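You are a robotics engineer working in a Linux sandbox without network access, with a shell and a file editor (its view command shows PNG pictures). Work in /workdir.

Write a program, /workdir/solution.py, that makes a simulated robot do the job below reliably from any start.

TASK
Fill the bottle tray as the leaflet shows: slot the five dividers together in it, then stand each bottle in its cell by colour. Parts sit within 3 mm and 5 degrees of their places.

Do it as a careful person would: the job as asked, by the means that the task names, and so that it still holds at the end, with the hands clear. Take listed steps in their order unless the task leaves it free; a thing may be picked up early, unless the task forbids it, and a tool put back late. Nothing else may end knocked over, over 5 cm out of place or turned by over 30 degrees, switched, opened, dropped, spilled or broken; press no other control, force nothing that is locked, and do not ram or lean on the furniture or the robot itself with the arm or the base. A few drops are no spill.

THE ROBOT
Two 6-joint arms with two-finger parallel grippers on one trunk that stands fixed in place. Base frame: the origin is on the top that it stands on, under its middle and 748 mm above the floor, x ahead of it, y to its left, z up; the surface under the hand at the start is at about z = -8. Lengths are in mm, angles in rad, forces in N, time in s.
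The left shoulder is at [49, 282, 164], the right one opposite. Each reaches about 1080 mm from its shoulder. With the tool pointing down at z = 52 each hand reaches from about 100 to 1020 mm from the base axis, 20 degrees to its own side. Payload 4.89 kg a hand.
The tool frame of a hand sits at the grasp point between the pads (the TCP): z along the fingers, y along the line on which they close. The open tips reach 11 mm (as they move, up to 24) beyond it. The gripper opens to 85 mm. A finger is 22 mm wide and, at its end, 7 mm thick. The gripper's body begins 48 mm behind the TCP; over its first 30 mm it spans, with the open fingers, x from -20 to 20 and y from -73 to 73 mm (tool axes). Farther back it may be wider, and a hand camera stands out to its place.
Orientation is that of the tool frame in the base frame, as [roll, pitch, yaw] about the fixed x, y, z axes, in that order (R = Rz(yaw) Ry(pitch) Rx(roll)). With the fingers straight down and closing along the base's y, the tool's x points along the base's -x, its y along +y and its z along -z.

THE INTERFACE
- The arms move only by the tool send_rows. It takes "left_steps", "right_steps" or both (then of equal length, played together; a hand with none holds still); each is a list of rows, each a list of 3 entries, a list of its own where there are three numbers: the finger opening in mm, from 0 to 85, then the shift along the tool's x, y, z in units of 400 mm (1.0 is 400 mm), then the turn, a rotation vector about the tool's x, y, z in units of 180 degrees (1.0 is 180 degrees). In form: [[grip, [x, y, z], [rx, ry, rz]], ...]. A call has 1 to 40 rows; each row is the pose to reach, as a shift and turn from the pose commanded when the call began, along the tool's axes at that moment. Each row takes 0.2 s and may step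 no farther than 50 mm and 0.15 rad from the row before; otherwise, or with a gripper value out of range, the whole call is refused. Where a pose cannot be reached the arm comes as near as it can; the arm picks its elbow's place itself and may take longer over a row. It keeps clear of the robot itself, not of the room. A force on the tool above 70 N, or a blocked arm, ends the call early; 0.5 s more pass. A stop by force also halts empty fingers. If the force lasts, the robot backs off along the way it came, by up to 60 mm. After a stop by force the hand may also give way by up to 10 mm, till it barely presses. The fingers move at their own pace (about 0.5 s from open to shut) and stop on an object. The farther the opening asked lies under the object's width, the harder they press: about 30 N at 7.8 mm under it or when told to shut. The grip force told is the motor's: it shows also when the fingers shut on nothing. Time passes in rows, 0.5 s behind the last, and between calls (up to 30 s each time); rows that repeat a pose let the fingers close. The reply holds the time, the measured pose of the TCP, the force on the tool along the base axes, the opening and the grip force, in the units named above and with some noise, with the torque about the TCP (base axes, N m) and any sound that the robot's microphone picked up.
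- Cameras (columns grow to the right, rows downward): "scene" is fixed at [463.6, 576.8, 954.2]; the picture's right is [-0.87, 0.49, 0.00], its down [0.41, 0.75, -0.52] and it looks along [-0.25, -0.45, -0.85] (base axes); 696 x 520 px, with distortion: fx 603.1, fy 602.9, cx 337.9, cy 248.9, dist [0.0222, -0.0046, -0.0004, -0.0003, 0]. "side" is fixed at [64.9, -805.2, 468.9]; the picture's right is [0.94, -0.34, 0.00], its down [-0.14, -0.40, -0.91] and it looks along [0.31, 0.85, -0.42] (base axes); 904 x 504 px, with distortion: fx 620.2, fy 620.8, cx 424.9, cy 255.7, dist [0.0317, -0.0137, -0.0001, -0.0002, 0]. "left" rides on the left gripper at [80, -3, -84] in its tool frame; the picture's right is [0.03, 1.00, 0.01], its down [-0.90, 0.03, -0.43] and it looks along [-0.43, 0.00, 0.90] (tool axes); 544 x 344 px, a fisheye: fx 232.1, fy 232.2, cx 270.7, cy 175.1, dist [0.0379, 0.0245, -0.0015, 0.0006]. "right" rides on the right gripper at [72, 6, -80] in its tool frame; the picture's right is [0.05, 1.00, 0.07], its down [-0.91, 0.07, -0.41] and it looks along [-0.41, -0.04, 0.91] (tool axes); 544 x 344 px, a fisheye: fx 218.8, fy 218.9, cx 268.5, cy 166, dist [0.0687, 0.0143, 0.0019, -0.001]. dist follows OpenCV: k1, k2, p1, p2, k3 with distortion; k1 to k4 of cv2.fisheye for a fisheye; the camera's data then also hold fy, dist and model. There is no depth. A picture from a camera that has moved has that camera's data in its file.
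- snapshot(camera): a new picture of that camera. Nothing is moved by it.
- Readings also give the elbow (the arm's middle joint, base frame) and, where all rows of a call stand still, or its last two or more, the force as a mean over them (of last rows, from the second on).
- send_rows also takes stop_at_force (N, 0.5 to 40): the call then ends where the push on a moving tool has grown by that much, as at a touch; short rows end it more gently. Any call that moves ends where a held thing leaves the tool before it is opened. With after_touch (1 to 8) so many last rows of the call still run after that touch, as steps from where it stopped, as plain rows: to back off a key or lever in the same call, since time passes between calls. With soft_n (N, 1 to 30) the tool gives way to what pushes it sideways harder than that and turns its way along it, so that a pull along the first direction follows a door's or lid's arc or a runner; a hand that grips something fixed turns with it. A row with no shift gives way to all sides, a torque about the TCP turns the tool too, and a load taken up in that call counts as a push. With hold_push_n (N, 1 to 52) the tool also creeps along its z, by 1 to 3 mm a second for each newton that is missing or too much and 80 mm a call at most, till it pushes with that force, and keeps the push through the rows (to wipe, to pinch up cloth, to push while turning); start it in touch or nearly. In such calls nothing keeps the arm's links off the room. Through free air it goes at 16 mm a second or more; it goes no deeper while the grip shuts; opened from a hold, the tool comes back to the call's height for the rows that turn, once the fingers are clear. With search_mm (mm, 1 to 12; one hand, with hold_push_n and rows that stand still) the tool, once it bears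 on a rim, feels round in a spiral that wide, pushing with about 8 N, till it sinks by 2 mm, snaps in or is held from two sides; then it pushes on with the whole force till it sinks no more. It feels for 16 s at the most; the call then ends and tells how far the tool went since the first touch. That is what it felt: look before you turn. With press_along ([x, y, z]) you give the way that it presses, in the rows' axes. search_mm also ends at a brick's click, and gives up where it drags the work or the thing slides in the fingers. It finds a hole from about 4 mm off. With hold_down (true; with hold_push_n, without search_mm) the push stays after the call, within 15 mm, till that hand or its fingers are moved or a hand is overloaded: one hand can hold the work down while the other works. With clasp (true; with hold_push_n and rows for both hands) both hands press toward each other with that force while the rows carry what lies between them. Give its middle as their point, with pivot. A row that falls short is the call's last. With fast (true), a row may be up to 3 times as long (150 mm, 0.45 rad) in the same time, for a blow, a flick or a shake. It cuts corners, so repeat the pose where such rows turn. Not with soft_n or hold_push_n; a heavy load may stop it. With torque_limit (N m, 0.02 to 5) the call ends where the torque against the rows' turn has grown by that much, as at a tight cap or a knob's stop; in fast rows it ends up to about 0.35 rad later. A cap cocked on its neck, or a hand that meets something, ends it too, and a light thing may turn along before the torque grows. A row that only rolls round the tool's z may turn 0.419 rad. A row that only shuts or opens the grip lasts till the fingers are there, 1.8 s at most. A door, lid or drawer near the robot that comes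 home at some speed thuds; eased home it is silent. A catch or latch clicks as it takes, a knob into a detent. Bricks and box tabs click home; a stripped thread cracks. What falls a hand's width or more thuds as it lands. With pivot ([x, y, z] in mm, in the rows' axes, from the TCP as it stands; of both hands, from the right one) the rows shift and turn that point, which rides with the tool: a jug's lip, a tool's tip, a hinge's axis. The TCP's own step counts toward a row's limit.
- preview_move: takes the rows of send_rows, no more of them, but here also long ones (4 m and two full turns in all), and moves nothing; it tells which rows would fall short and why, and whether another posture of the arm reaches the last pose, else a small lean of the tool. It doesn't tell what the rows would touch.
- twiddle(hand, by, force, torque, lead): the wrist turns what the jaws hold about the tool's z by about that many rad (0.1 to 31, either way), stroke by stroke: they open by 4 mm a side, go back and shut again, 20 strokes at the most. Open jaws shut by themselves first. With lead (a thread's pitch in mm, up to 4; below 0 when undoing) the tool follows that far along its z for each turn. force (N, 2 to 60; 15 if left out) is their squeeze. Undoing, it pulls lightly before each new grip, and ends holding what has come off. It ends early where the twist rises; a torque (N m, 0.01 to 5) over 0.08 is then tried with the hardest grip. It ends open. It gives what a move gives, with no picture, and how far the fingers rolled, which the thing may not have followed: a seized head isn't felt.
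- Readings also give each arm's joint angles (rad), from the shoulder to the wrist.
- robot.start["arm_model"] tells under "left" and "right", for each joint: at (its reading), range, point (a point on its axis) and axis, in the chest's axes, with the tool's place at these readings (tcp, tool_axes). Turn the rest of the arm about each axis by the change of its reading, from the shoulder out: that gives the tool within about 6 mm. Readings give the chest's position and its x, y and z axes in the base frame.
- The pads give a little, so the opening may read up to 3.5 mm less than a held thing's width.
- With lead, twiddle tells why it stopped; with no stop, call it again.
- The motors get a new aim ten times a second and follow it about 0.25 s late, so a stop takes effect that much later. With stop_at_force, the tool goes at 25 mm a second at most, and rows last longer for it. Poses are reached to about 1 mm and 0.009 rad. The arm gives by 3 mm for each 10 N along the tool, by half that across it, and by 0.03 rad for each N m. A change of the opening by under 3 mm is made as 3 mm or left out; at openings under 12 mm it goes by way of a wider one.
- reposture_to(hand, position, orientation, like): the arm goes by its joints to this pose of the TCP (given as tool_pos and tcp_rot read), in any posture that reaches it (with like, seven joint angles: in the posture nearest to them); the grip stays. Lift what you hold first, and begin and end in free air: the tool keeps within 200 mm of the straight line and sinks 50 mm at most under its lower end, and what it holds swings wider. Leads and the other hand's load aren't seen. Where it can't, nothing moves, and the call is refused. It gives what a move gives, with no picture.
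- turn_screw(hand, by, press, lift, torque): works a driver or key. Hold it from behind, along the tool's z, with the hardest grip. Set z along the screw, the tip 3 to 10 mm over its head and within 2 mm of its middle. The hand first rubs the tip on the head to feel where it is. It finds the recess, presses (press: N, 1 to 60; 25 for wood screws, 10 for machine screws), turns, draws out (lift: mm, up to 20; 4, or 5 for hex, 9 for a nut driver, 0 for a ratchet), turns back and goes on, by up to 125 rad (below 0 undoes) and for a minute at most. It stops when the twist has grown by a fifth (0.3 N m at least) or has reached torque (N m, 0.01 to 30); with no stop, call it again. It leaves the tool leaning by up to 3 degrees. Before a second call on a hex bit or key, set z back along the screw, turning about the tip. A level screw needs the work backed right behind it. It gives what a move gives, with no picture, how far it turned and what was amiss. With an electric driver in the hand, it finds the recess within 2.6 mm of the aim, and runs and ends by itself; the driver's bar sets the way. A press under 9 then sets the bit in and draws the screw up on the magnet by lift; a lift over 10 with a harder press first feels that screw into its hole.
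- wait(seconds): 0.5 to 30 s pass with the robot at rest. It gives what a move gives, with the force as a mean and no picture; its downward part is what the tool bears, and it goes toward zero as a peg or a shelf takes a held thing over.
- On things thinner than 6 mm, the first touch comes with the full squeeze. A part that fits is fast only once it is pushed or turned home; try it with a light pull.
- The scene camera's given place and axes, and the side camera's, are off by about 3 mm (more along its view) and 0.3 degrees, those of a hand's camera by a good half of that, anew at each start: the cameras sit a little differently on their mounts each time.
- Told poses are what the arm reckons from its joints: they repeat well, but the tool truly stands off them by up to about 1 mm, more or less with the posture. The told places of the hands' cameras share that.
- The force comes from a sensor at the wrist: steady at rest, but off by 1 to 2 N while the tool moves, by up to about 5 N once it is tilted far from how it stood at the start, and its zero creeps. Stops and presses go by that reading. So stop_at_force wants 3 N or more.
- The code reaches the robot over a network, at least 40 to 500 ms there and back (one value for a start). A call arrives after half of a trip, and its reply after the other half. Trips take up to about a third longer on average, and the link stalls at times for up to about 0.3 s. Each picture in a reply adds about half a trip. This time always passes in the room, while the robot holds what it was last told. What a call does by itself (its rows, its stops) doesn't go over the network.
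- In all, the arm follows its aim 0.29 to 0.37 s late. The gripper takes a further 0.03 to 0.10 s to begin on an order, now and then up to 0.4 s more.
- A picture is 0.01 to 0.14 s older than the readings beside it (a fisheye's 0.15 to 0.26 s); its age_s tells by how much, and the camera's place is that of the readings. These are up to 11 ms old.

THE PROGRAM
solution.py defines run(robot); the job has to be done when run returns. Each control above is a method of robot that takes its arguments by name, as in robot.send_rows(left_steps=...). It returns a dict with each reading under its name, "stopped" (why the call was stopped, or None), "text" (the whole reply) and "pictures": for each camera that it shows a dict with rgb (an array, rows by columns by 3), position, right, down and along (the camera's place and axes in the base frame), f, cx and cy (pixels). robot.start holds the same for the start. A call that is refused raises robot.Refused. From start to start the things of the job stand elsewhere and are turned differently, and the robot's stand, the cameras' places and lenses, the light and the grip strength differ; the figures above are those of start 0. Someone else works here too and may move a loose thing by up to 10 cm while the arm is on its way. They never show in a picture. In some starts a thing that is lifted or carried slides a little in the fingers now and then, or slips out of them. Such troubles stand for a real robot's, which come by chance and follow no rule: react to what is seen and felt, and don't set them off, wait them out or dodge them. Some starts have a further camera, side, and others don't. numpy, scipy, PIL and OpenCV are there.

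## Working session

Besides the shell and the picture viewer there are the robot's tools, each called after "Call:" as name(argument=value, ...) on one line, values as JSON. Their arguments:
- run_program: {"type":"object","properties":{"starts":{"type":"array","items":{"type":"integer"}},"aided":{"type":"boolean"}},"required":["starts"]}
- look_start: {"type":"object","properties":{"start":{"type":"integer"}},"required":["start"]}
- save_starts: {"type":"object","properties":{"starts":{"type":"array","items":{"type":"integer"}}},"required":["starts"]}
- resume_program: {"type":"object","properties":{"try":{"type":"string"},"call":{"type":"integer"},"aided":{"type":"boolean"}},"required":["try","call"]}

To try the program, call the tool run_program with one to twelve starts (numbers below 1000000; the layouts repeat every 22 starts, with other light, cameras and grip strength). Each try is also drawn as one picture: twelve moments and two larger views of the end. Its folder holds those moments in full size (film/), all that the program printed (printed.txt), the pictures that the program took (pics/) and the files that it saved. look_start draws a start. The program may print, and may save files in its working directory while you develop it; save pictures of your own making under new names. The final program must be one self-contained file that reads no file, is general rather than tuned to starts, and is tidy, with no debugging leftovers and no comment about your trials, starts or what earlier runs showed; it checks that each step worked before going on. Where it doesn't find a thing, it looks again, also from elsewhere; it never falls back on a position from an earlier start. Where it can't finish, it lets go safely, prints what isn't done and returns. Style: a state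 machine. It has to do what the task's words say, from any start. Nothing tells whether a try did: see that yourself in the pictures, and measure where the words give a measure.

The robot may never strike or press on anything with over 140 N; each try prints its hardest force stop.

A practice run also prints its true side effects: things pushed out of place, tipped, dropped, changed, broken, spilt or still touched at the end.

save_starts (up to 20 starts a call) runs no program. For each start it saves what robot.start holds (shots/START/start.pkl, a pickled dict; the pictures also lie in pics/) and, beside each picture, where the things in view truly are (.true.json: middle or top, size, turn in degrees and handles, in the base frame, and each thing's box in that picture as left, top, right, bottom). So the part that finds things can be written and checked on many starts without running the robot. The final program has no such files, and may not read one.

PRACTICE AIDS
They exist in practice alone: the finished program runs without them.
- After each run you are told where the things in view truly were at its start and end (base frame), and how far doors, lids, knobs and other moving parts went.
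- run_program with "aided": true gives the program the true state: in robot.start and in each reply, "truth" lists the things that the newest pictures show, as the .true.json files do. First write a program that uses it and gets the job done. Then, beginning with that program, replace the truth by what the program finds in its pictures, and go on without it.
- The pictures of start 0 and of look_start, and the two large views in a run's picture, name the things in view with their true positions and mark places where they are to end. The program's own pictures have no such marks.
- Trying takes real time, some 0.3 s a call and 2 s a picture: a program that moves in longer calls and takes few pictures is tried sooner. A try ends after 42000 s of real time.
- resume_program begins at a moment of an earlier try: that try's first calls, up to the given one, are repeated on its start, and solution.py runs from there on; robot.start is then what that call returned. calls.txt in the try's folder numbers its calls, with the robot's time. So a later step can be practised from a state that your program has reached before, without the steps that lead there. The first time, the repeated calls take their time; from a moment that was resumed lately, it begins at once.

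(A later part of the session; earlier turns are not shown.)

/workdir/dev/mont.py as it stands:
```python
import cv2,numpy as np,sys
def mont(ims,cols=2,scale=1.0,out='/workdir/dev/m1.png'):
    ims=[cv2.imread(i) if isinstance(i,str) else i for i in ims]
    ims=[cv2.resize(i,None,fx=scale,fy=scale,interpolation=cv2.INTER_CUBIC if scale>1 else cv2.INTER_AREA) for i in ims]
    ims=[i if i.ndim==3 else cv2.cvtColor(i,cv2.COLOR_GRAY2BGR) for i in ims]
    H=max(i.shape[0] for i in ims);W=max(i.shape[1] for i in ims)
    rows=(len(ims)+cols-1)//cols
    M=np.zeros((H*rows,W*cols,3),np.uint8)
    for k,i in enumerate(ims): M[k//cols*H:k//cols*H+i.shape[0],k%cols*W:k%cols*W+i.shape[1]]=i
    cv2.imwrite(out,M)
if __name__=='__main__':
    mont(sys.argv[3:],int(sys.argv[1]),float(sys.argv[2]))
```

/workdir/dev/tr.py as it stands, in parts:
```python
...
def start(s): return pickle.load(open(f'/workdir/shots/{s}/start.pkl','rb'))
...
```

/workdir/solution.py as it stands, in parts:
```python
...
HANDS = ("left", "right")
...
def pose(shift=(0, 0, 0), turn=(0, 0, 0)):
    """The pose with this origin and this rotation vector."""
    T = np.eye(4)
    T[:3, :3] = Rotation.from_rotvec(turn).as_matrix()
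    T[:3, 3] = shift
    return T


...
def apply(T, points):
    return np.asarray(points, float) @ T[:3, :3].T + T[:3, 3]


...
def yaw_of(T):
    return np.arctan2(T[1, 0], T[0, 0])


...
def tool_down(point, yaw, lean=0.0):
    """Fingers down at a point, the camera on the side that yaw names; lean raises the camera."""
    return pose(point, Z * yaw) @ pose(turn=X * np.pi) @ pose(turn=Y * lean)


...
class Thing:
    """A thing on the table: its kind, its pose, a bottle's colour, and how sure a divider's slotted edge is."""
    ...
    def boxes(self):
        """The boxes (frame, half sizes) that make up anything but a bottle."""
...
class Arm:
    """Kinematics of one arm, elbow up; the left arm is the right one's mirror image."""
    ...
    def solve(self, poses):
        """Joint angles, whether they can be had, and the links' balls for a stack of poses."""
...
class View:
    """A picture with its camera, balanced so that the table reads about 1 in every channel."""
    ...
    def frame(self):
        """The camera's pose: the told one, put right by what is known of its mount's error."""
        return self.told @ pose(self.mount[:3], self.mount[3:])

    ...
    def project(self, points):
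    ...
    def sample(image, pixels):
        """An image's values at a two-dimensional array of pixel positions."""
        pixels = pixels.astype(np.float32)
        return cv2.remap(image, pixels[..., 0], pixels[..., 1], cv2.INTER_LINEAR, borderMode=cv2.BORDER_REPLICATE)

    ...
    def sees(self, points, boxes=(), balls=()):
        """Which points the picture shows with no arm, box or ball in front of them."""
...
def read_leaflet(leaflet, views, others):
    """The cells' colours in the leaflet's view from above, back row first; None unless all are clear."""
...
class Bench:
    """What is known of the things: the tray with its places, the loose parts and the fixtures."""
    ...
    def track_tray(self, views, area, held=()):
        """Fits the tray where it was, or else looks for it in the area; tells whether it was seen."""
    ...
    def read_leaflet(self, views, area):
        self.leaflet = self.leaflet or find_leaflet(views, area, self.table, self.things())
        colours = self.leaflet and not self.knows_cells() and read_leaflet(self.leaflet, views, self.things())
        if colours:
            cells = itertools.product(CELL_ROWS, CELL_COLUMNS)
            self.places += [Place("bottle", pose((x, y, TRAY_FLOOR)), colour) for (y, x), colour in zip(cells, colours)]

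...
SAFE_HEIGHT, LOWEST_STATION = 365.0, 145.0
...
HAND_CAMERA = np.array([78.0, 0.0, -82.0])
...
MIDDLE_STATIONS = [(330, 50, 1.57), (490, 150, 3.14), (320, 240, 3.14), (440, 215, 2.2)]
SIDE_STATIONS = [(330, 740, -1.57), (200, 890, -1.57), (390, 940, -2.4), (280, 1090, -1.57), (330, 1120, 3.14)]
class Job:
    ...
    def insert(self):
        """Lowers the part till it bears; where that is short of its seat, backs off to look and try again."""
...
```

View /workdir/dev/m1.png

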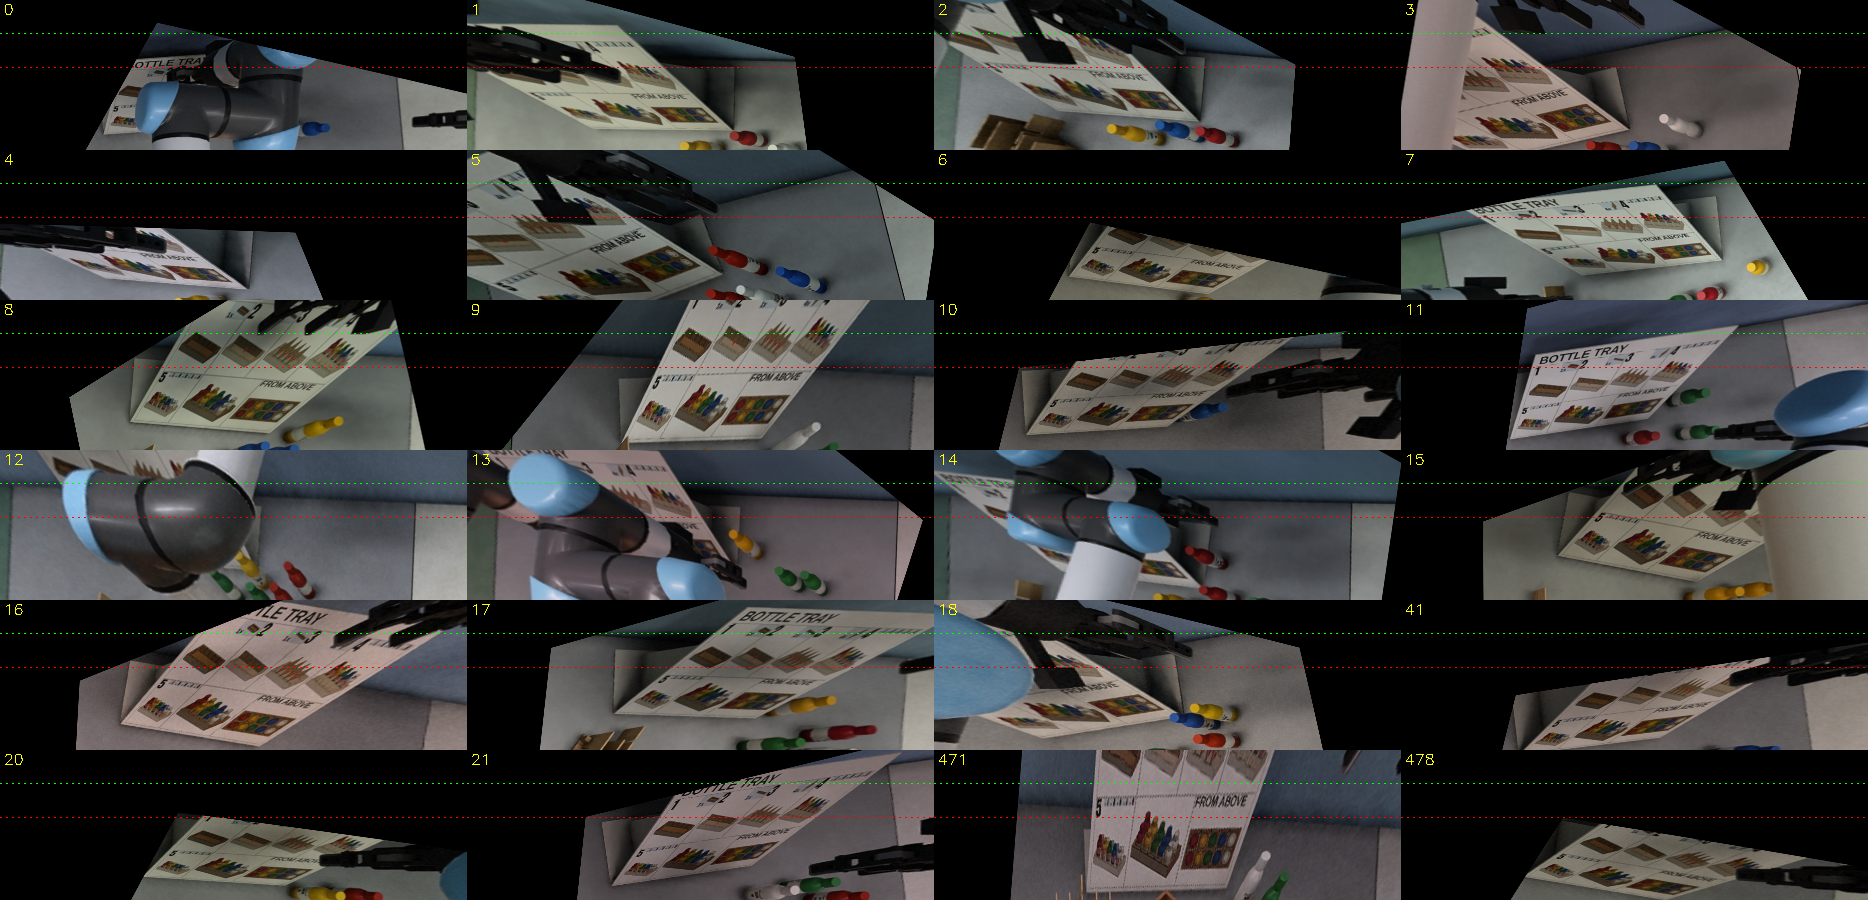

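```bash
cd /workdir; cat runs/044_start488/pics/011_left.json | head -c 900; echo; cat dev/parts/50_find.py; ls runs | tr '\n' ' '; nproc
```

```text
{"position": [333.8, 126.6, 445.9], "right": [0.9963, 0.0832, -0.019], "down": [0.083, -0.8901, 0.4481], "along": [0.0204, -0.448, -0.8937], "f": 251.0, "cx": 272.8, "cy": 163.1, "fy": 251.1, "dist": [0.0315, 0.0093, 0.0018, 0.0007], "model": "fisheye", "age_s": 0.212}


# ---------------------------------------------------------------------------- finding things

class Level:
    """What the views agree on in a level plane: which way edges run, and the colours there."""

    STEP = 2.0

    def __init__(self, views, area, height):
        (x0, y0), (x1, y1) = area
        xs, ys = np.meshgrid(np.arange(x0, x1, self.STEP), np.arange(y0, y1, self.STEP))
        self.points = np.stack([xs, ys, np.full(xs.shape, height)], -1)
        edges, rgb, card, total = 0, 0, 0, 0.05
        for view in views:
            pixels = view.project(self.points)
            rays = self.points - view.frame[:3, 3]
            distance = np.linalg.norm(rays, axis=-1)
            shown = cv2.erode(view.shows(self.points, pixels).astype(np.uint8), np.ones((3, 3), np.uint8))
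            detail = np.minimum(self.STEP * view.lens["f"] / distance, 1.5) * np.maximum(-rays[..., 2] / distance, 0)
            weight = (shown * detail).astype(np.float32)
            image = cv2.GaussianBlur(view.sample(view.rgb, pixels), (0, 0), 0.6)
            slope = (cv2.Scharr(image, -1, 1, 0) + 1j * cv2.Scharr(image, -1, 0, 1)) / 32
            doubled = (slope ** 2).sum(-1) / (image.max(-1) + 0.3) ** 2
            edges = edges + weight * doubled / (np.abs(doubled) + 0.03 ** 2)
            rgb = rgb + weight[..., None] * image
            card = card + weight * likeness(image, "card")
            total = total + weight
        self.edges, self.rgb, self.card = edges / total, rgb / total[..., None], card / total

    def offsets(self, reach):
        """A template's offsets from its middle, as complex numbers."""
        steps = np.arange(-int(reach / self.STEP) - 1, int(reach / self.STEP) + 2) * self.STEP
        return steps + 1j * steps[:, None]

    @staticmethod
    def match(image, kernel):
        return cv2.filter2D(np.ascontiguousarray(image), -1, kernel, borderType=cv2.BORDER_CONSTANT)

    def edge_match(self, weights, normals):
        """How well edges with these normals show under the template, at every spot."""
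        kernel = weights * normals ** 2 / np.maximum(weights, 0).sum()
        return self.match(self.edges.real, kernel.real) + self.match(self.edges.imag, kernel.imag)

    def caps(self):
        at = self.offsets(CAP_RADIUS + 4)
        return self.edge_match(np.exp(-0.5 * ((np.abs(at) - CAP_RADIUS) / 1.2) ** 2), at / (np.abs(at) + 1e-9))

    def tray_rims(self, yaw):
        heading = np.exp(1j * yaw)
        at = self.offsets(np.hypot(*TRAY_HALF) + 4) / heading
        beyond = np.stack([np.abs(at.real), np.abs(at.imag)], -1) - (TRAY_HALF + TRAY_INNER) / 2
        off, ends = np.abs(beyond.max(-1)), beyond[..., 0] > beyond[..., 1]
        rim = self.edge_match(np.exp(-0.5 * ((off - 4.5) / 1.5) ** 2) * (1 + ends), heading * np.where(ends, 1, 1j))
        return rim * self.match(self.card, (off < 3) / (off < 3).sum())

    def lines(self, yaw, length, of_card=True):
        """Straight edges that are this long and no longer."""
        heading = np.exp(1j * yaw)
        at = self.offsets(length / 2 + 22) / heading
        strip = np.exp(-0.5 * (at.imag / 2.0) ** 2)
        within, past = strip * (np.abs(at.real) < length / 2), strip * (np.abs(np.abs(at.real) - length / 2 - 12) < 9)
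        score = self.edge_match(within - past, heading * 1j)
        return score * self.match(self.card, within / within.sum()) if of_card else score

    def peaks(self, score_at, yaws, least, apart, most):
        """The best spots over all these yaws, best first: each one's pose and colour."""
        best, turns = np.zeros((2,) + self.card.shape, np.float32)
        for yaw in yaws:
            score = score_at(yaw)
            turns[score > best] = yaw
            best = np.maximum(best, score)
        spots = np.argwhere((best == ndimage.maximum_filter(best, int(apart / self.STEP) | 1)) & (best > least))
        spots = sorted(map(tuple, spots), key=lambda spot: -best[spot])[:most]
        rgb = cv2.blur(self.rgb, (5, 5))
        return [(pose(self.points[spot], Z * turns[spot]), colour_of(rgb[spot])) for spot in spots]


HALF_TURN = np.radians(np.arange(0, 180, 3))


def find_tray(views, area, table, contents):
    """The tray's pose, or None; contents(pose) gives the things that may then hide its edges."""
    level = Level(views, area, table + TRAY_HEIGHT)
    for at, _ in level.peaks(level.tray_rims, HALF_TURN, 0.05, 30, 6):
        tray = Thing("tray", raised(at, -TRAY_HEIGHT))
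        if Fit(tray, views, contents(tray.at), (2, 2, 3, 0, 0, 0.02), reach=6).holds(0.6, 60):
            return tray.at
    return None


def find_standing(kind, views, area, table):
    """Likely upright bottles on the table or dividers in their rack, the likeliest first."""
    size = SIZES[kind]
    level = Level(views, area, table + size[2] + (0 if kind == "bottle" else RACK_FLOOR))
    if kind == "bottle":
        spots = level.peaks(lambda _: level.caps(), [0], 0.3, 40, 18)
    else:
        spots = level.peaks(lambda yaw: level.lines(yaw, size[0]), HALF_TURN, 0.2, 30, 14)
    return [Thing(kind, raised(at, -size[2]), colour if kind == "bottle" else None) for at, colour in spots]


def find_leaflet(views, area, table, others):
    level = Level(views, area, table + LEAFLET_FOOT)
    yaws = np.radians(np.arange(-120, -59, 2))
    for at, _ in level.peaks(lambda yaw: level.lines(yaw, SIZES["leaflet"][0], False), yaws, 0.1, 40, 14):
        leaflet = Thing("leaflet", at @ pose(turn=-X * LEAFLET_LEAN))
        if Fit(leaflet, views, others, (12, 2, 2, 0.01, 0, 0.015), reach=14).holds(0.7, 60):
            return leaflet
    return None


def read_leaflet(leaflet, views, others):
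    """The cells' colours in the leaflet's view from above, back row first; None unless all are clear."""
    dots = apply(leaflet.at, LEAFLET_DOTS)
    votes = np.zeros((len(dots), len(COLOURS)))
    for view in views:
        rays = view.frame[:3, 3] - dots
        clearness = view.sees(dots, *screens(leaflet, others)) * np.maximum(-rays @ leaflet.at[:3, 1], 0) / dot(rays, rays)
        for k, rgb in enumerate(view.sample(cv2.blur(view.rgb, (3, 3)), view.project(dots)[None])[0]):
            votes[k, COLOURS.index(colour_of(rgb))] += clearness[k] ** 2
    colours = [COLOURS[k] for k in votes.argmax(1)]
    return colours if votes.max(1).all() and sorted(colours) == sorted(2 * COLOURS) else None
003_start8 004_start0 005_start13 006_start1 006_start2 007_start10 007_start11 007_start16 007_start18 007_start21 007_start3 007_start4 007_start41 007_start5 007_start6 007_start7 007_start9 008_start1 008_start3 008_start5 009_start1 010_start0 010_start1 010_start2 010_start3 010_start4 010_start5 011_start25 011_start27 011_start28 011_start29 011_start30 011_start32 011_start33 011_start34 011_start35 011_start36 012_start44 012_start45 012_start47 012_start50 012_start55 012_start59 012_start61 012_start64 013_start25 013_start33 013_start45 013_start47 013_start55 013_start61 014_start100 014_start103 014_start105 014_start108 015_start31 016_start55 017_start31 017_start33 017_start47 017_start9 018_start31 018_start33 018_start47 018_start53 018_start75 019_start12 019_start14 019_start15 019_start17 019_start20 019_start22 019_start23 019_start31 019_start75 019_start97 020_start14 020_start17 020_start20 020_start24 020_start26 020_start37 021_start110 021_start112 021_start114 021_start116 021_start118 021_start120 021_start125 021_start129 022_start125 023_start118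 023_start125 023_start129 023_start133 023_start135 023_start137 023_start139 023_start143 024_start151 024_start154 024_start159 024_start163 026_start151 030_start151 031_start151 031_start173 031_start185 032_start440 032_start441 032_start442 032_start443 032_start444 032_start446 032_start447 032_start448 032_start450 032_start451 032_start452 032_start459 034_start446 035_start446 036_start446 037_start467 037_start471 037_start475 037_start476 037_start477 037_start478 037_start479 037_start480 037_start481 037_start482 037_start483 037_start490 038_start471 039_start471 041_start478 042_start478 043_start31 043_start471 043_start75 044_start484 044_start485 044_start486 044_start487 044_start488 044_start491 044_start492 044_start493 044_start494 044_start495 044_start496 044_start515 045_start488 2
```

```bash
cd /workdir; cat dev/parts/40_fit.py; cat dev/dry.py; cat dev/ed.py
```

```text
# ---------------------------------------------------------------------------- fitting shapes to edges

OUTLINE, LIT = 0.0, 1.0
MOUNT_DOUBT = np.array([1.5, 1.5, 2.0, 0.003, 0.003, 0.003])
PROFILE_STEP = 0.5
FLAT = 0.88


def edge(a, b, outward, sort=OUTLINE, step=4.0):
    """Samples along a straight edge: point, direction, the way out of its face, and its sort."""
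    a, b = np.array(a, float), np.array(b, float)
    count = max(1, round(np.linalg.norm(b - a) / step))
    points = a + (np.arange(count)[:, None] + 0.5) / count * (b - a)
    return np.hstack([points, np.tile([*unit(b - a), *outward, sort], (count, 1))])


def box_outline(size, eye, step=4.0):
    """The edges at which a box stands out from what is behind it, as seen from the eye."""
    half, centre = size / 2, Z * size[2] / 2
    facing = lambda axis, side: side * (eye - centre)[axis] > half[axis]
    rows = [np.zeros((0, 10))]
    for (a, b, c), side_a, side_b in itertools.product(((0, 1, 2), (1, 2, 0), (2, 0, 1)), (-1, 1), (-1, 1)):
        if facing(a, side_a) != facing(b, side_b):
            out = side_a * np.eye(3)[a] + side_b * np.eye(3)[b]
            reach = np.eye(3)[c] * max(half[c] - 3, 0.5)
            middle = centre + out * half
            rows.append(edge(middle - reach, middle + reach, out, OUTLINE, step if half[c] > 3 else 0.3))
    return np.vstack(rows)


def tray_edges(eye):
    rows = [box_outline(np.array(SIZES["tray"]), eye, 8.0)]
    rows[0] = rows[0][(rows[0][:, 2] > 1) & (rows[0][:, 2] < TRAY_HEIGHT - 1)]
    for (along, out, grooves), side in itertools.product(((X, Y, GROOVES), (Y, X, (0.0,))), (-1, 1)):
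        outer = Z * TRAY_HEIGHT + side * out * (TRAY_HALF @ out[:2])
        inner = Z * TRAY_HEIGHT + side * out * (TRAY_INNER @ out[:2])
        reach = along * (TRAY_HALF @ along[:2] - 2)
        rows.append(edge(outer - reach, outer + reach, side * out, LIT))
        end = TRAY_INNER @ along[:2]
        marks = [-end] + [g + s * GROOVE_MOUTH for g in grooves for s in (-1, 1)] + [end]
        rows += [edge(inner + along * (a + 2), inner + along * (b - 2), -side * out, LIT)
                 for a, b in zip(marks[::2], marks[1::2])]
        for groove, way in itertools.product(grooves, (-1, 1)):
            lip = inner + along * (groove - way * GROOVE_MOUTH)
            if way * (lip - eye) @ along > 0.3 * (eye - lip)[2]:
                rows.append(edge(lip + side * out, lip + side * out * 4, way * along, LIT, 0.75))
    return np.vstack(rows)


def divider_edges(thing, eye):
    """A divider's outline and slots; upright, also the lit strip of its top edge; lying, those of its lit face."""
    half, thick, height = thing.size[0] / 2, thing.size[1] / 2, thing.size[2]
    outline = box_outline(thing.size, eye)
    slots = SLOTS[thing.kind]
    mouth = height if thing.kind == "long" else 0.0
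    at_slot = (np.abs(outline[:, :1] - slots).min(1) < 6) & (np.abs(outline[:, 2] - mouth) < 1)
    chamfer = (np.abs(outline[:, 0]) > half - 1) * np.clip(1 - outline[:, 2] / 7, 0, 1)
    outline[:, 0] -= np.sign(outline[:, 0]) * 2.5 * chamfer
    rows = [outline[~at_slot]]
    if abs(unit(eye - Z * height / 2)[1]) > 0.6:
        low, high = sorted((abs(mouth - 7), abs(mouth - SLOT_DEPTH + 2)))
        for slot, side in itertools.product(slots, (-1, 1)):
            x = slot + 3 * side
            y = thick * np.sign(eye[1]) * np.sign(side * (eye[0] - x))
            if abs(eye[0] - x) < 0.7 * abs(eye[1]):
                rows.append(edge((x, y, low), (x, y, high), -side * X))
    if eye[2] > height and thing.tilt < 0.7:
        rows[0] = rows[0][rows[0][:, 2] < height - 1]
        marks = [-half] + [g + s * GROOVE_MOUTH for g in slots for s in (-1, 1) if mouth] + [half]
        for a, b in zip(marks[::2], marks[1::2]):
            rows += [edge((a + 2, s * thick, height), (b - 2, s * thick, height), s * Y, LIT) for s in (-1, 1)]
            rows += [edge((x, -0.5, height), (x, 0.5, height), s * X, LIT, 0.3) for x, s in ((a, -1), (b, 1))]
    rows = np.vstack(rows)
    if thing.at[2, 1] * np.sign(eye[1]) > FLAT:
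        rows = rows[rows[:, 4] == 0]
        rows[:, [1, 7]] = thick * np.sign(eye[1]), 0
    return rows


def bottle_edges(eye, colour):
    """The rim of the cap, the flanks of cap and body, and the near arcs of label and foot."""
    bearing, distance = np.arctan2(eye[1], eye[0]), np.hypot(eye[0], eye[1]) + 1e-6
    rows = []
    arcs = [(CAP_RADIUS - 0.35, BOTTLE_HEIGHT, np.pi, 28), (BOTTLE_RADIUS - 1.3, 3.0, 1.1, 8)]
    if colour != "white":
        arcs.append((BOTTLE_RADIUS, 50.0, 1.1, 10))
    for radius, z, span, count in arcs:
        angles = bearing + span * (2 * (np.arange(count) + 0.5) / count - 1)
        out = np.stack([np.cos(angles), np.sin(angles), 0 * angles], -1)
        flank_seen, from_above = out @ eye > radius + 0.1 * abs(eye[2] - z), eye[2] > z
        if z == BOTTLE_HEIGHT:
            keep, way_out = flank_seen | from_above, out if from_above else Z + 0 * out
        else:
            keep, way_out = flank_seen, 0 * out - Z
        rows.append(np.hstack([radius * out + Z * z, np.cross(Z, out), way_out, 0 * out[:, :1]])[keep])
    flanks = [(CAP_RADIUS, z, 0.0) for z in (87, 91, 95, 99)]
    flanks += [(BOTTLE_RADIUS, z, 0.0) for z in (range(8, 63, 6) if colour == "white" else (8, 12, 16, 53, 57, 61))]
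    flanks += [(BOTTLE_RADIUS * np.cos(a), 64 + 19 * np.sin(a), a) for a in np.arange(0.1, 1.0, 0.08)]
    for (radius, z, slope), side in itertools.product(flanks, (-1, 1)):
        graze = (radius - (eye[2] - z) * np.tan(slope)) / distance
        if abs(graze) < 0.75:
            angle = bearing + side * np.arccos(graze)
            out = np.array([np.cos(angle), np.sin(angle), 0])
            point, normal = radius * out + Z * z, out * np.cos(slope) + Z * np.sin(slope)
            rows.append([[*point, *unit(np.cross(normal, eye - point)), *normal, OUTLINE]])
    return np.vstack(rows)


def edges_of(thing, eye):
    """A thing's edge samples in its own frame, for an eye given in the base frame."""
    eye = apply(inverse(thing.at), eye)
    if thing.kind == "tray":
        return tray_edges(eye)
    if thing.kind == "bottle":
        return bottle_edges(eye, thing.colour)
    if thing.kind == "leaflet":
        return box_outline(thing.size, eye, 12.0)
    return divider_edges(thing, eye)


def screens(thing, others):
    """The boxes and balls that may hide a thing's edges, the tray's own walls among them."""
    boxes, balls = thing.boxes() if thing.kind == "tray" else [], []
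    for other in others:
        if other is thing:
            continue
        if other.kind == "bottle":
            balls.append(other.balls() + [0, 0, 0, 2])
        else:
            boxes += [(frame, half + (other.kind != "tray") * np.array([1, 1.5, 0])) for frame, half in other.boxes()]
    return boxes, balls


def skew_rows(points, gradients):
    """How far points move along their gradients for a small shift and turn of their frame."""
    return np.hstack([gradients, np.cross(points, gradients)])


class Profiles:
    """How strong an edge each of a thing's visible edge samples finds at each offset across it."""

    def __init__(self, thing, view, others, reach):
        frame = view.frame
        rows = edges_of(thing, frame[:3, 3])
        end_on = np.abs(dot(rows[:, 3:6], unit(rows[:, :3] - apply(inverse(thing.at), frame[:3, 3])))) > 0.93
        rows = rows[view.sees(apply(thing.at, rows[:, :3]), *screens(thing, others)) & ~end_on]
        points = apply(thing.at, rows[:, :3])
        pixels = view.project(points)
        slopes = np.stack([view.project(points + axis) - pixels for axis in np.eye(3)], -1)
        along, outward = (np.einsum("nij,nj->ni", slopes, rows[:, k:k + 3] @ thing.at[:3, :3].T) for k in (3, 6))
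        across = unit(along)[:, ::-1] * [1, -1]
        across *= np.where(dot(across, outward) < 0, -1, 1)[:, None]
        gradients = np.einsum("nij,ni->nj", slopes, across)
        self.view, self.count = view, len(rows)
        self.by_thing = skew_rows(rows[:, :3], gradients @ thing.at[:3, :3])
        self.by_mount = -skew_rows(apply(inverse(frame), points), gradients @ frame[:3, :3])
        self.strength = np.zeros((0, int(2 * reach / PROFILE_STEP) + 1))
        if not self.count:
            return
        offsets = np.arange(-reach - 2, reach + 2.1, PROFILE_STEP)
        grid = pixels[:, None] + offsets[:, None] * across[:, None]
        light = np.mean([view.sample(view.light, grid + by * unit(along)[:, None]) for by in (-1.2, 0, 1.2)], 0)
        light = ndimage.gaussian_filter1d(light, 1.2, axis=1)
        colours = light ** (1 / GAMMA)
        bright = ndimage.maximum_filter1d(colours, 13, axis=1)[:, 4:-4] + 0.02
        change = np.linalg.norm((light[:, 5:-3] - light[:, 3:-5]) / (GAMMA * (0.8 * bright) ** (GAMMA - 1)), axis=-1)
        self.strength = change / (bright.max(-1) + 0.3) * self.fitting(thing, rows, colours[:, 1:-7], colours[:, 7:-1])

    @staticmethod
    def fitting(thing, rows, inside, outside):
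        """How well the colours on the two sides suit an edge of this thing, from 0 to 1."""
        if thing.kind == "leaflet":
            return likeness(inside, "white") * (inside.sum(-1) > 2)
        if thing.colour == "white":
            return likeness(inside, "white")
        hue = np.radians(HUES[thing.colour or "card"])
        tint = np.cos(hue - np.radians([0, 120, 240]))
        depth_in, depth_out = (side @ tint / (side.max(-1) + 0.1) for side in (inside, outside))
        suits = np.clip(depth_in / (0.3 if thing.colour else 0.12) - 0.4, 0, 1)
        lit = (inside - outside) @ [1, 0, -0.7] > 0
        return suits * np.where(rows[:, 9:] == LIT, lit, depth_in > depth_out - (0.2 if thing.colour else 0.1))


class Fit:
    """Moves a thing's pose onto the edges in the views.

    doubt is how far off the pose may be: shifts along and turns about the thing's own axes,
    about the point pivot. With mounts, the cameras' mount errors are fitted as well.
    support is the share of the visible edge samples that then lie on an edge, count their number;
    end_support is that share among the samples that tell where the thing is along its length.
    """

    def __init__(self, thing, views, others, doubt, pivot=(0, 0, 0), reach=8.0, mounts=None):
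        self.thing, self.views, self.others, self.mounts = thing, views, others, mounts or {}
        self.start, self.pivot = thing.at, pose(pivot)
        mount_doubts = [MOUNT_DOUBT * (1 if camera in HANDS else 2) for camera in self.mounts]
        self.doubt = np.concatenate([np.array(doubt) + 1e-7] + mount_doubts)
        self.state = np.concatenate([np.zeros(6)] + list(self.mounts.values()))
        self.support = self.end_support = self.count = 0
        for span in (reach, 4.0, 3.0):
            if not self.improve(span, search=span == reach):
                break

    @property
    def merit(self):
        """The support, less for a fit that rests on few samples."""
        return self.support * self.count / (self.count + 40)

    def holds(self, support=0.55, count=25):
        return self.support >= support and self.count >= count

    def linearise(self, reach):
        """The samples' edge strengths, how the samples move with the state, and their weights."""
        self.profiles = [Profiles(self.thing, view, self.others, reach) for view in self.views]
        slopes = []
        for p in self.profiles:
            own = p.by_thing.copy()
            own[:, 3:] -= np.cross(self.pivot[:3, 3], own[:, :3])
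            slopes.append(np.hstack([own] + [p.by_mount * (p.view.camera == camera) for camera in self.mounts]))
        trust = [np.full(p.count, 1.0 if p.view.hand else 0.2) for p in self.profiles]
        return np.vstack([p.strength for p in self.profiles]), np.vstack(slopes), np.concatenate(trust)

    @staticmethod
    def lengthwise(slopes, trust):
        """Each sample's share in telling where the thing is along its length."""
        weights = trust * slopes[:, 0] ** 2
        return weights / (weights.sum() + 0.1)

    def best_guess(self, strength, slopes, trust, reach):
        """The step, out of many within the doubt, that puts most samples near edges."""
        near = ndimage.gaussian_filter1d(np.tanh(strength / 0.12), 1.0, axis=1)
        chance = np.random.default_rng(0)
        step = np.zeros(len(self.state))
        weights = trust + 0.4 * trust.sum() * self.lengthwise(slopes, trust)
        for scale in (1.0, 0.4, 0.15):
            guesses = np.tile(step, (250, 1))
            guesses[1:, :6] += scale * self.doubt[:6] * chance.normal(size=(249, 6))
            columns = np.round((guesses @ slopes.T + reach) / PROFILE_STEP).astype(int)
            within = (columns >= 0) & (columns < near.shape[1])
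            scores = (near[np.arange(len(near)), columns * within] * within) @ weights
            step = guesses[np.argmax(scores - 0.3 * ((guesses / self.doubt) ** 2).sum(1))]
        return step

    def improve(self, reach, search):
        strength, slopes, trust = self.linearise(reach)
        self.count = len(strength)
        if self.count < 6:
            self.support = self.end_support = 0
            return False
        left, middle, right = strength[:, :-2], strength[:, 1:-1], strength[:, 2:]
        peaks = np.where((middle >= left) & (middle > right), middle, 0)
        places = (np.arange(1, middle.shape[1] + 1) * PROFILE_STEP - reach
                  + PROFILE_STEP * np.clip((right - left) / (2 * np.abs(2 * middle - left - right) + 1e-9), -0.5, 0.5))
        step = self.best_guess(strength, slopes, trust, reach) if search else np.zeros(len(self.state))
        samples = np.arange(self.count)
        for width in (2.0, 1.5, 1.2, 1.0, 0.8, 0.8):
            off = places - (slopes @ step)[:, None]
            chosen = np.argmax(peaks * np.exp(-0.5 * (off / (width + 0.5)) ** 2), axis=1)
            found, off = peaks[samples, chosen], off[samples, chosen]
            weights = 4 * trust * np.tanh(found / 0.08) ** 2 / (1 + (off / width) ** 2) ** 2
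            normal = slopes.T @ (weights[:, None] * slopes) + np.diag(self.doubt ** -2.0)
            step = np.linalg.solve(normal, slopes.T @ (weights * places[samples, chosen]) - self.state / self.doubt ** 2)
        self.state = self.state + step
        hits = (found > 0.035) & (np.abs(off) < 1.3)
        self.support, self.end_support = np.average(hits, weights=trust), hits @ self.lengthwise(slopes, trust)
        self.thing.at = self.start @ self.pivot @ pose(self.state[:3], self.state[3:6]) @ inverse(self.pivot)
        for k, mount in enumerate(self.mounts.values()):
            mount[:] = self.state[6 + 6 * k:12 + 6 * k]
        return True
from common import *
import tr
LEAF=pickle.load(open('leaf.pkl','rb'))
class Fake:
    class Refused(Exception): pass
    def __init__(s,st):
        s.start=tr.start(st); s.r={k:v for k,v in s.start.items() if k!='pictures'}; s.rows=0; s.width=None
    def preview_move(s,**k): return dict(text='')
    def send_rows(s,**k):
        for h in HANDS:
            if h+'_steps' in k:
                g,sh,tu=k[h+'_steps'][-1]; T=pose(s.r[h+'_tool_pos']); T[:3,:3]=Rotation.from_euler('xyz',s.r[h+'_tcp_rot']).as_matrix()
                T=T@pose(np.array(sh)*400,np.array(tu)*np.pi); s.r[h+'_tool_pos']=T[:3,3].tolist(); s.r[h+'_tcp_rot']=Rotation.from_matrix(T[:3,:3]).as_euler('xyz').tolist()
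                s.r[h+'_grip_width']=s.width(h,g); s.r['time_s']+=0.2*len(k[h+'_steps'])+0.7
        return dict(s.r,stopped=None,text='')
class Dry(Job):
    def __init__(s,st):
        f=Fake(st); super().__init__(f); f.width=lambda h,g: max([g]+[m.grip.width for m in (s.move,s.move and s.move.giver) if m and m.hand==h]); s.st=st
        s.hands.view=lambda c:None; s.bench.update=lambda *a,**k:None; s.bench.calibrate=lambda *a:True; s.bench.track_tray=lambda *a:True; s.bench.read_leaflet=lambda *a:None
    def survey(s):
        b=s.bench; T=true_things(tr.truth(s.st)); tray=[t for t in T if t.kind=='tray'][0]; b.table=tray.at[2,3]; b.put_tray(tray.at); b.loose=[t for t in T if t is not tray]; b.place_rack()
        L=LEAF.get(s.st if s.st==163 else {19:41}.get(s.st%22,s.st%22)); b.leaflet=Thing('leaflet',L if L is not None else pose((565,tray.at[1,3],b.table+10),-Z*np.pi/2)@pose(turn=-X*LEAFLET_LEAN))
        b.places+=[Place('bottle',pose((x,y,TRAY_FLOOR)),c) for (y,x),c in zip(itertools.product(CELL_ROWS,CELL_COLUMNS),COLOURS*2)]
        b.complete=lambda:True
        for h,sd in zip(HANDS,(1,-1)):
            x,y,yaw=MIDDLE_STATIONS[-1]; s.hands.follow(h,[tool_down((x,sd*y,SAFE_HEIGHT),sd*yaw)])
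        s.focus=b.tray.middle
        return s.calibrate
    def measure(s,**k): return True
    def fit_held(s,*a): pass
    def check(s): s.hands.move(s.move.hand,[raised(s.hands.aim[s.move.hand],30)]); s.hands.grip(s.move.hand,85.); return s.choose
    def press(s): return s.check
    def inspect(s): return s.finish
    def search(s): s.searches+=1; return s.choose if s.searches<4 else s.finish
def dry(st,verbose=True):
    j=Dry(st); state=j.survey; out=[]; t0=time.time(); worst=0
    while state:
        n=state.__name__; t1=time.time(); state=j.step(state); worst=max(worst,time.time()-t1); m=j.move
        if n=='feel': out.append('feel%d'%j.hands.reading['time_s'])
        if n=='drag': out.append('DRAG')
        if n=='draw_rack': out.append('RACK%.1f/%d'%(yaw_of(m.rack_shift),np.linalg.norm(apply(m.rack_shift,j.bench.rack.middle)-j.bench.rack.middle)))
        if n=='carry' and m: out.append('%s%s%s%s'%(m.part.kind[0] if m.part.kind!='long' else 'G',m.hand[0].upper(),('%d'%m.grip.cost) if m.grip.cost else '',('' if m.watched else '-')+('k%.2f'%(m.grip.slack/22) if m.grip.slack else '')+'d'*bool(m.grip.drift)))
        if n=='recover': out.append('!!')
    print(st,' '.join(out),'t=%d cpu %.0f worst %.1f'%(j.hands.reading['time_s'],time.time()-t0,worst),flush=True); return j
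if __name__=='__main__':
    for st in map(int,sys.argv[1:]) if sys.argv[1:] else list(range(19))+[41,20,21]: dry(st)
class Ed:
    def __init__(s,p): s.p='/workdir/dev/'+p; s.s=open(s.p).read()
    def r(s,a,b):
        assert s.s.count(a)==1,(s.p,s.s.count(a),a); s.s=s.s.replace(a,b); return s
    def cut(s,a,b,new):
        i=s.s.index(a); j=s.s.index(b,i+1) if b else len(s.s); s.s=s.s[:i]+new+s.s[j:]; return s
    def w(s): open(s.p,'w').write(s.s)
```

```bash
cd /workdir; cat > dev/wall3.py <<'E'
import sys,pickle,json,glob,os,numpy as np,cv2
sys.path.insert(0,'/workdir');sys.path.insert(0,'/workdir/dev')
from solution import *
def load(run):
    st=int(run.split('start')[1]); s=pickle.load(open('/workdir/shots/%d/start.pkl'%({19:41}.get(st%22,st%22)),'rb'))
    arms={h:Arm(h,s) for h in HANDS}
    fs=[f for f in sorted(glob.glob(run+'/pics/*.png'),key=lambda f:int(os.path.basename(f).split('_')[0])) if not os.path.basename(f).startswith('000')]
    pics=[]
    for f in fs:
        cam=os.path.basename(f)[:-4].split('_')[1]
        if cam in HANDS and pics and pics[-1][0] not in HANDS: break
        p=json.load(open(f[:-4]+'.json')); p['rgb']=cv2.imread(f)[...,::-1]; pics.append((cam,p))
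    at={h:tool_down((440,sd*215,365),sd*2.2) for h,sd in zip(HANDS,(1,-1))}; views=[]
    for cam,p in pics:
        if cam in HANDS:
            sd=1 if cam=='left' else -1
            at[cam]=min([tool_down((x,sd*y,SAFE_HEIGHT),sd*yaw) for x,y,yaw in MIDDLE_STATIONS+SIDE_STATIONS],key=lambda T:np.linalg.norm(apply(T,HAND_CAMERA)-p['position']))
        balls=[arms[h].solve(at[h][None])[2][0][0] if h==cam else arms[h].balls(at[h],85) for h in HANDS]
        views.append(View(cam,p,np.zeros(6),-5.,np.vstack(balls),*((at[cam],85.) if cam in HANDS else ())))
    y=np.mean([v.told[1,3] for v in views if v.hand]); mid=round(y/1100)*1100
    return views,np.array([(-60,mid-640),(760,mid+640)])
if __name__=='__main__':
    out={}
    for run in sorted(glob.glob('/workdir/runs/032_*')+glob.glob('/workdir/runs/037_*')+glob.glob('/workdir/runs/044_*')+glob.glob('/workdir/runs/043_*')):
        views,area=load(run); b=Bench({})
        if b.track_tray(views,area): b.read_leaflet(views,area)
        out[run]=(b.table,b.leaflet and b.leaflet.at); print(run[14:],len(views),round(b.table),b.leaflet and (b.leaflet.at[:2,3].round(),round(np.degrees(yaw_of(b.leaflet.at)))),flush=True)
    pickle.dump(out,open('/workdir/dev/leaf2.pkl','wb'))
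E
python dev/wall3.py
cat > dev/wall4.py <<'E'
from wall3 import *
from mont import mont
L=pickle.load(open('/workdir/dev/leaf2.pkl','rb')); ims=[]
for run,(table,at) in L.items():
    if at is None: continue
    views,area=load(run); foot=pose((*at[:2,3],table),Z*yaw_of(at)); lf=Thing('leaflet',at)
    ys,xs=np.meshgrid(np.arange(360,60,-3.),np.arange(-660,660,3.),indexing='ij')
    P=apply(foot,np.stack([xs,ys,0*xs],-1)); acc=0;tot=1e-6
    for v in views:
        ray=P-v.frame[:3,3]; d=np.linalg.norm(ray,axis=-1)
        w=v.sees(P.reshape(-1,3),lf.boxes()).reshape(xs.shape)*v.lens['f']/d*np.maximum(-ray[...,2]/d,0)
        acc=acc+w[...,None]*v.sample(v.rgb,v.project(P)); tot=tot+w
    im=np.ascontiguousarray(np.clip(acc/tot[...,None]*170,0,255).astype(np.uint8)[...,::-1])
    for y,c in ((200,(0,0,255)),(260,(0,255,0))): im[int(round((360-y)/3)),::8]=c
    cv2.putText(im,run.split('start')[1]+' L%d'%(int(run.split('start')[1])%22),(180,14),0,0.5,(0,255,255),1); ims.append(im)
mont(ims,4,1.0)
E
cd dev; python wall4.py
```

```text
032_start440 10 0 (array([513., 185.]), -86)
032_start441 10 -6 (array([516., 116.]), -91)
032_start442 10 0 (array([551., 112.]), -94)
032_start443 10 -8 (array([465., 218.]), -77)
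032_start444 10 -4 (array([499., 156.]), -95)
032_start446 12 -2 (array([492.,  87.]), -97)
032_start447 10 -15 (array([548., -52.]), -84)
032_start448 10 -13 (array([516.,  97.]), -94)
032_start450 10 -5 (array([513., 218.]), -86)
032_start451 10 -8 (array([520., 164.]), -82)
032_start452 10 -9 (array([543., 129.]), -94)
032_start459 10 -4 (array([461., 148.]), -83)
037_start467 10 -8 (array([451., 129.]), -69)
037_start471 7 -2 (array([ 480., 1131.]), -88)
037_start475 10 -8 (array([547., 102.]), -93)
037_start476 10 -5 (array([508.,  94.]), -97)
037_start477 10 -3 (array([537.,  24.]), -101)
037_start478 10 -8 (array([490., 137.]), -99)
037_start479 10 -6 (array([556.,  59.]), -92)
037_start480 10 -15 (array([519., 154.]), -81)
037_start481 10 -6 (array([462., 148.]), -83)
037_start482 10 -3 (array([508.,  68.]), -94)
037_start483 10 -9 (array([519.,  63.]), -82)
037_start490 10 -8 (array([491.,  81.]), -97)
043_start31 7 -4 (array([ 481., 1132.]), -88)
043_start471 7 -2 (array([ 481., 1131.]), -88)
043_start75 7 1 (array([ 477., 1130.]), -88)
044_start484 10 -13 (array([513., 184.]), -85)
044_start485 10 -10 (array([518., 117.]), -90)
044_start486 10 -10 (array([550., 112.]), -94)
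044_start487 10 -10 (array([464., 217.]), -77)
044_start488 10 -4 (array([499., 157.]), -95)
044_start491 10 -4 (array([546., -51.]), -83)
044_start492 10 -3 (array([516.,  96.]), -95)
044_start493 7 -10 (array([ 481., 1128.]), -88)
044_start494 10 -2 (array([512., 216.]), -87)
044_start495 10 -8 (array([518., 166.]), -81)
044_start496 10 -5 (array([543., 127.]), -94)
044_start515 7 -7 (array([ 478., 1130.]), -87)
```

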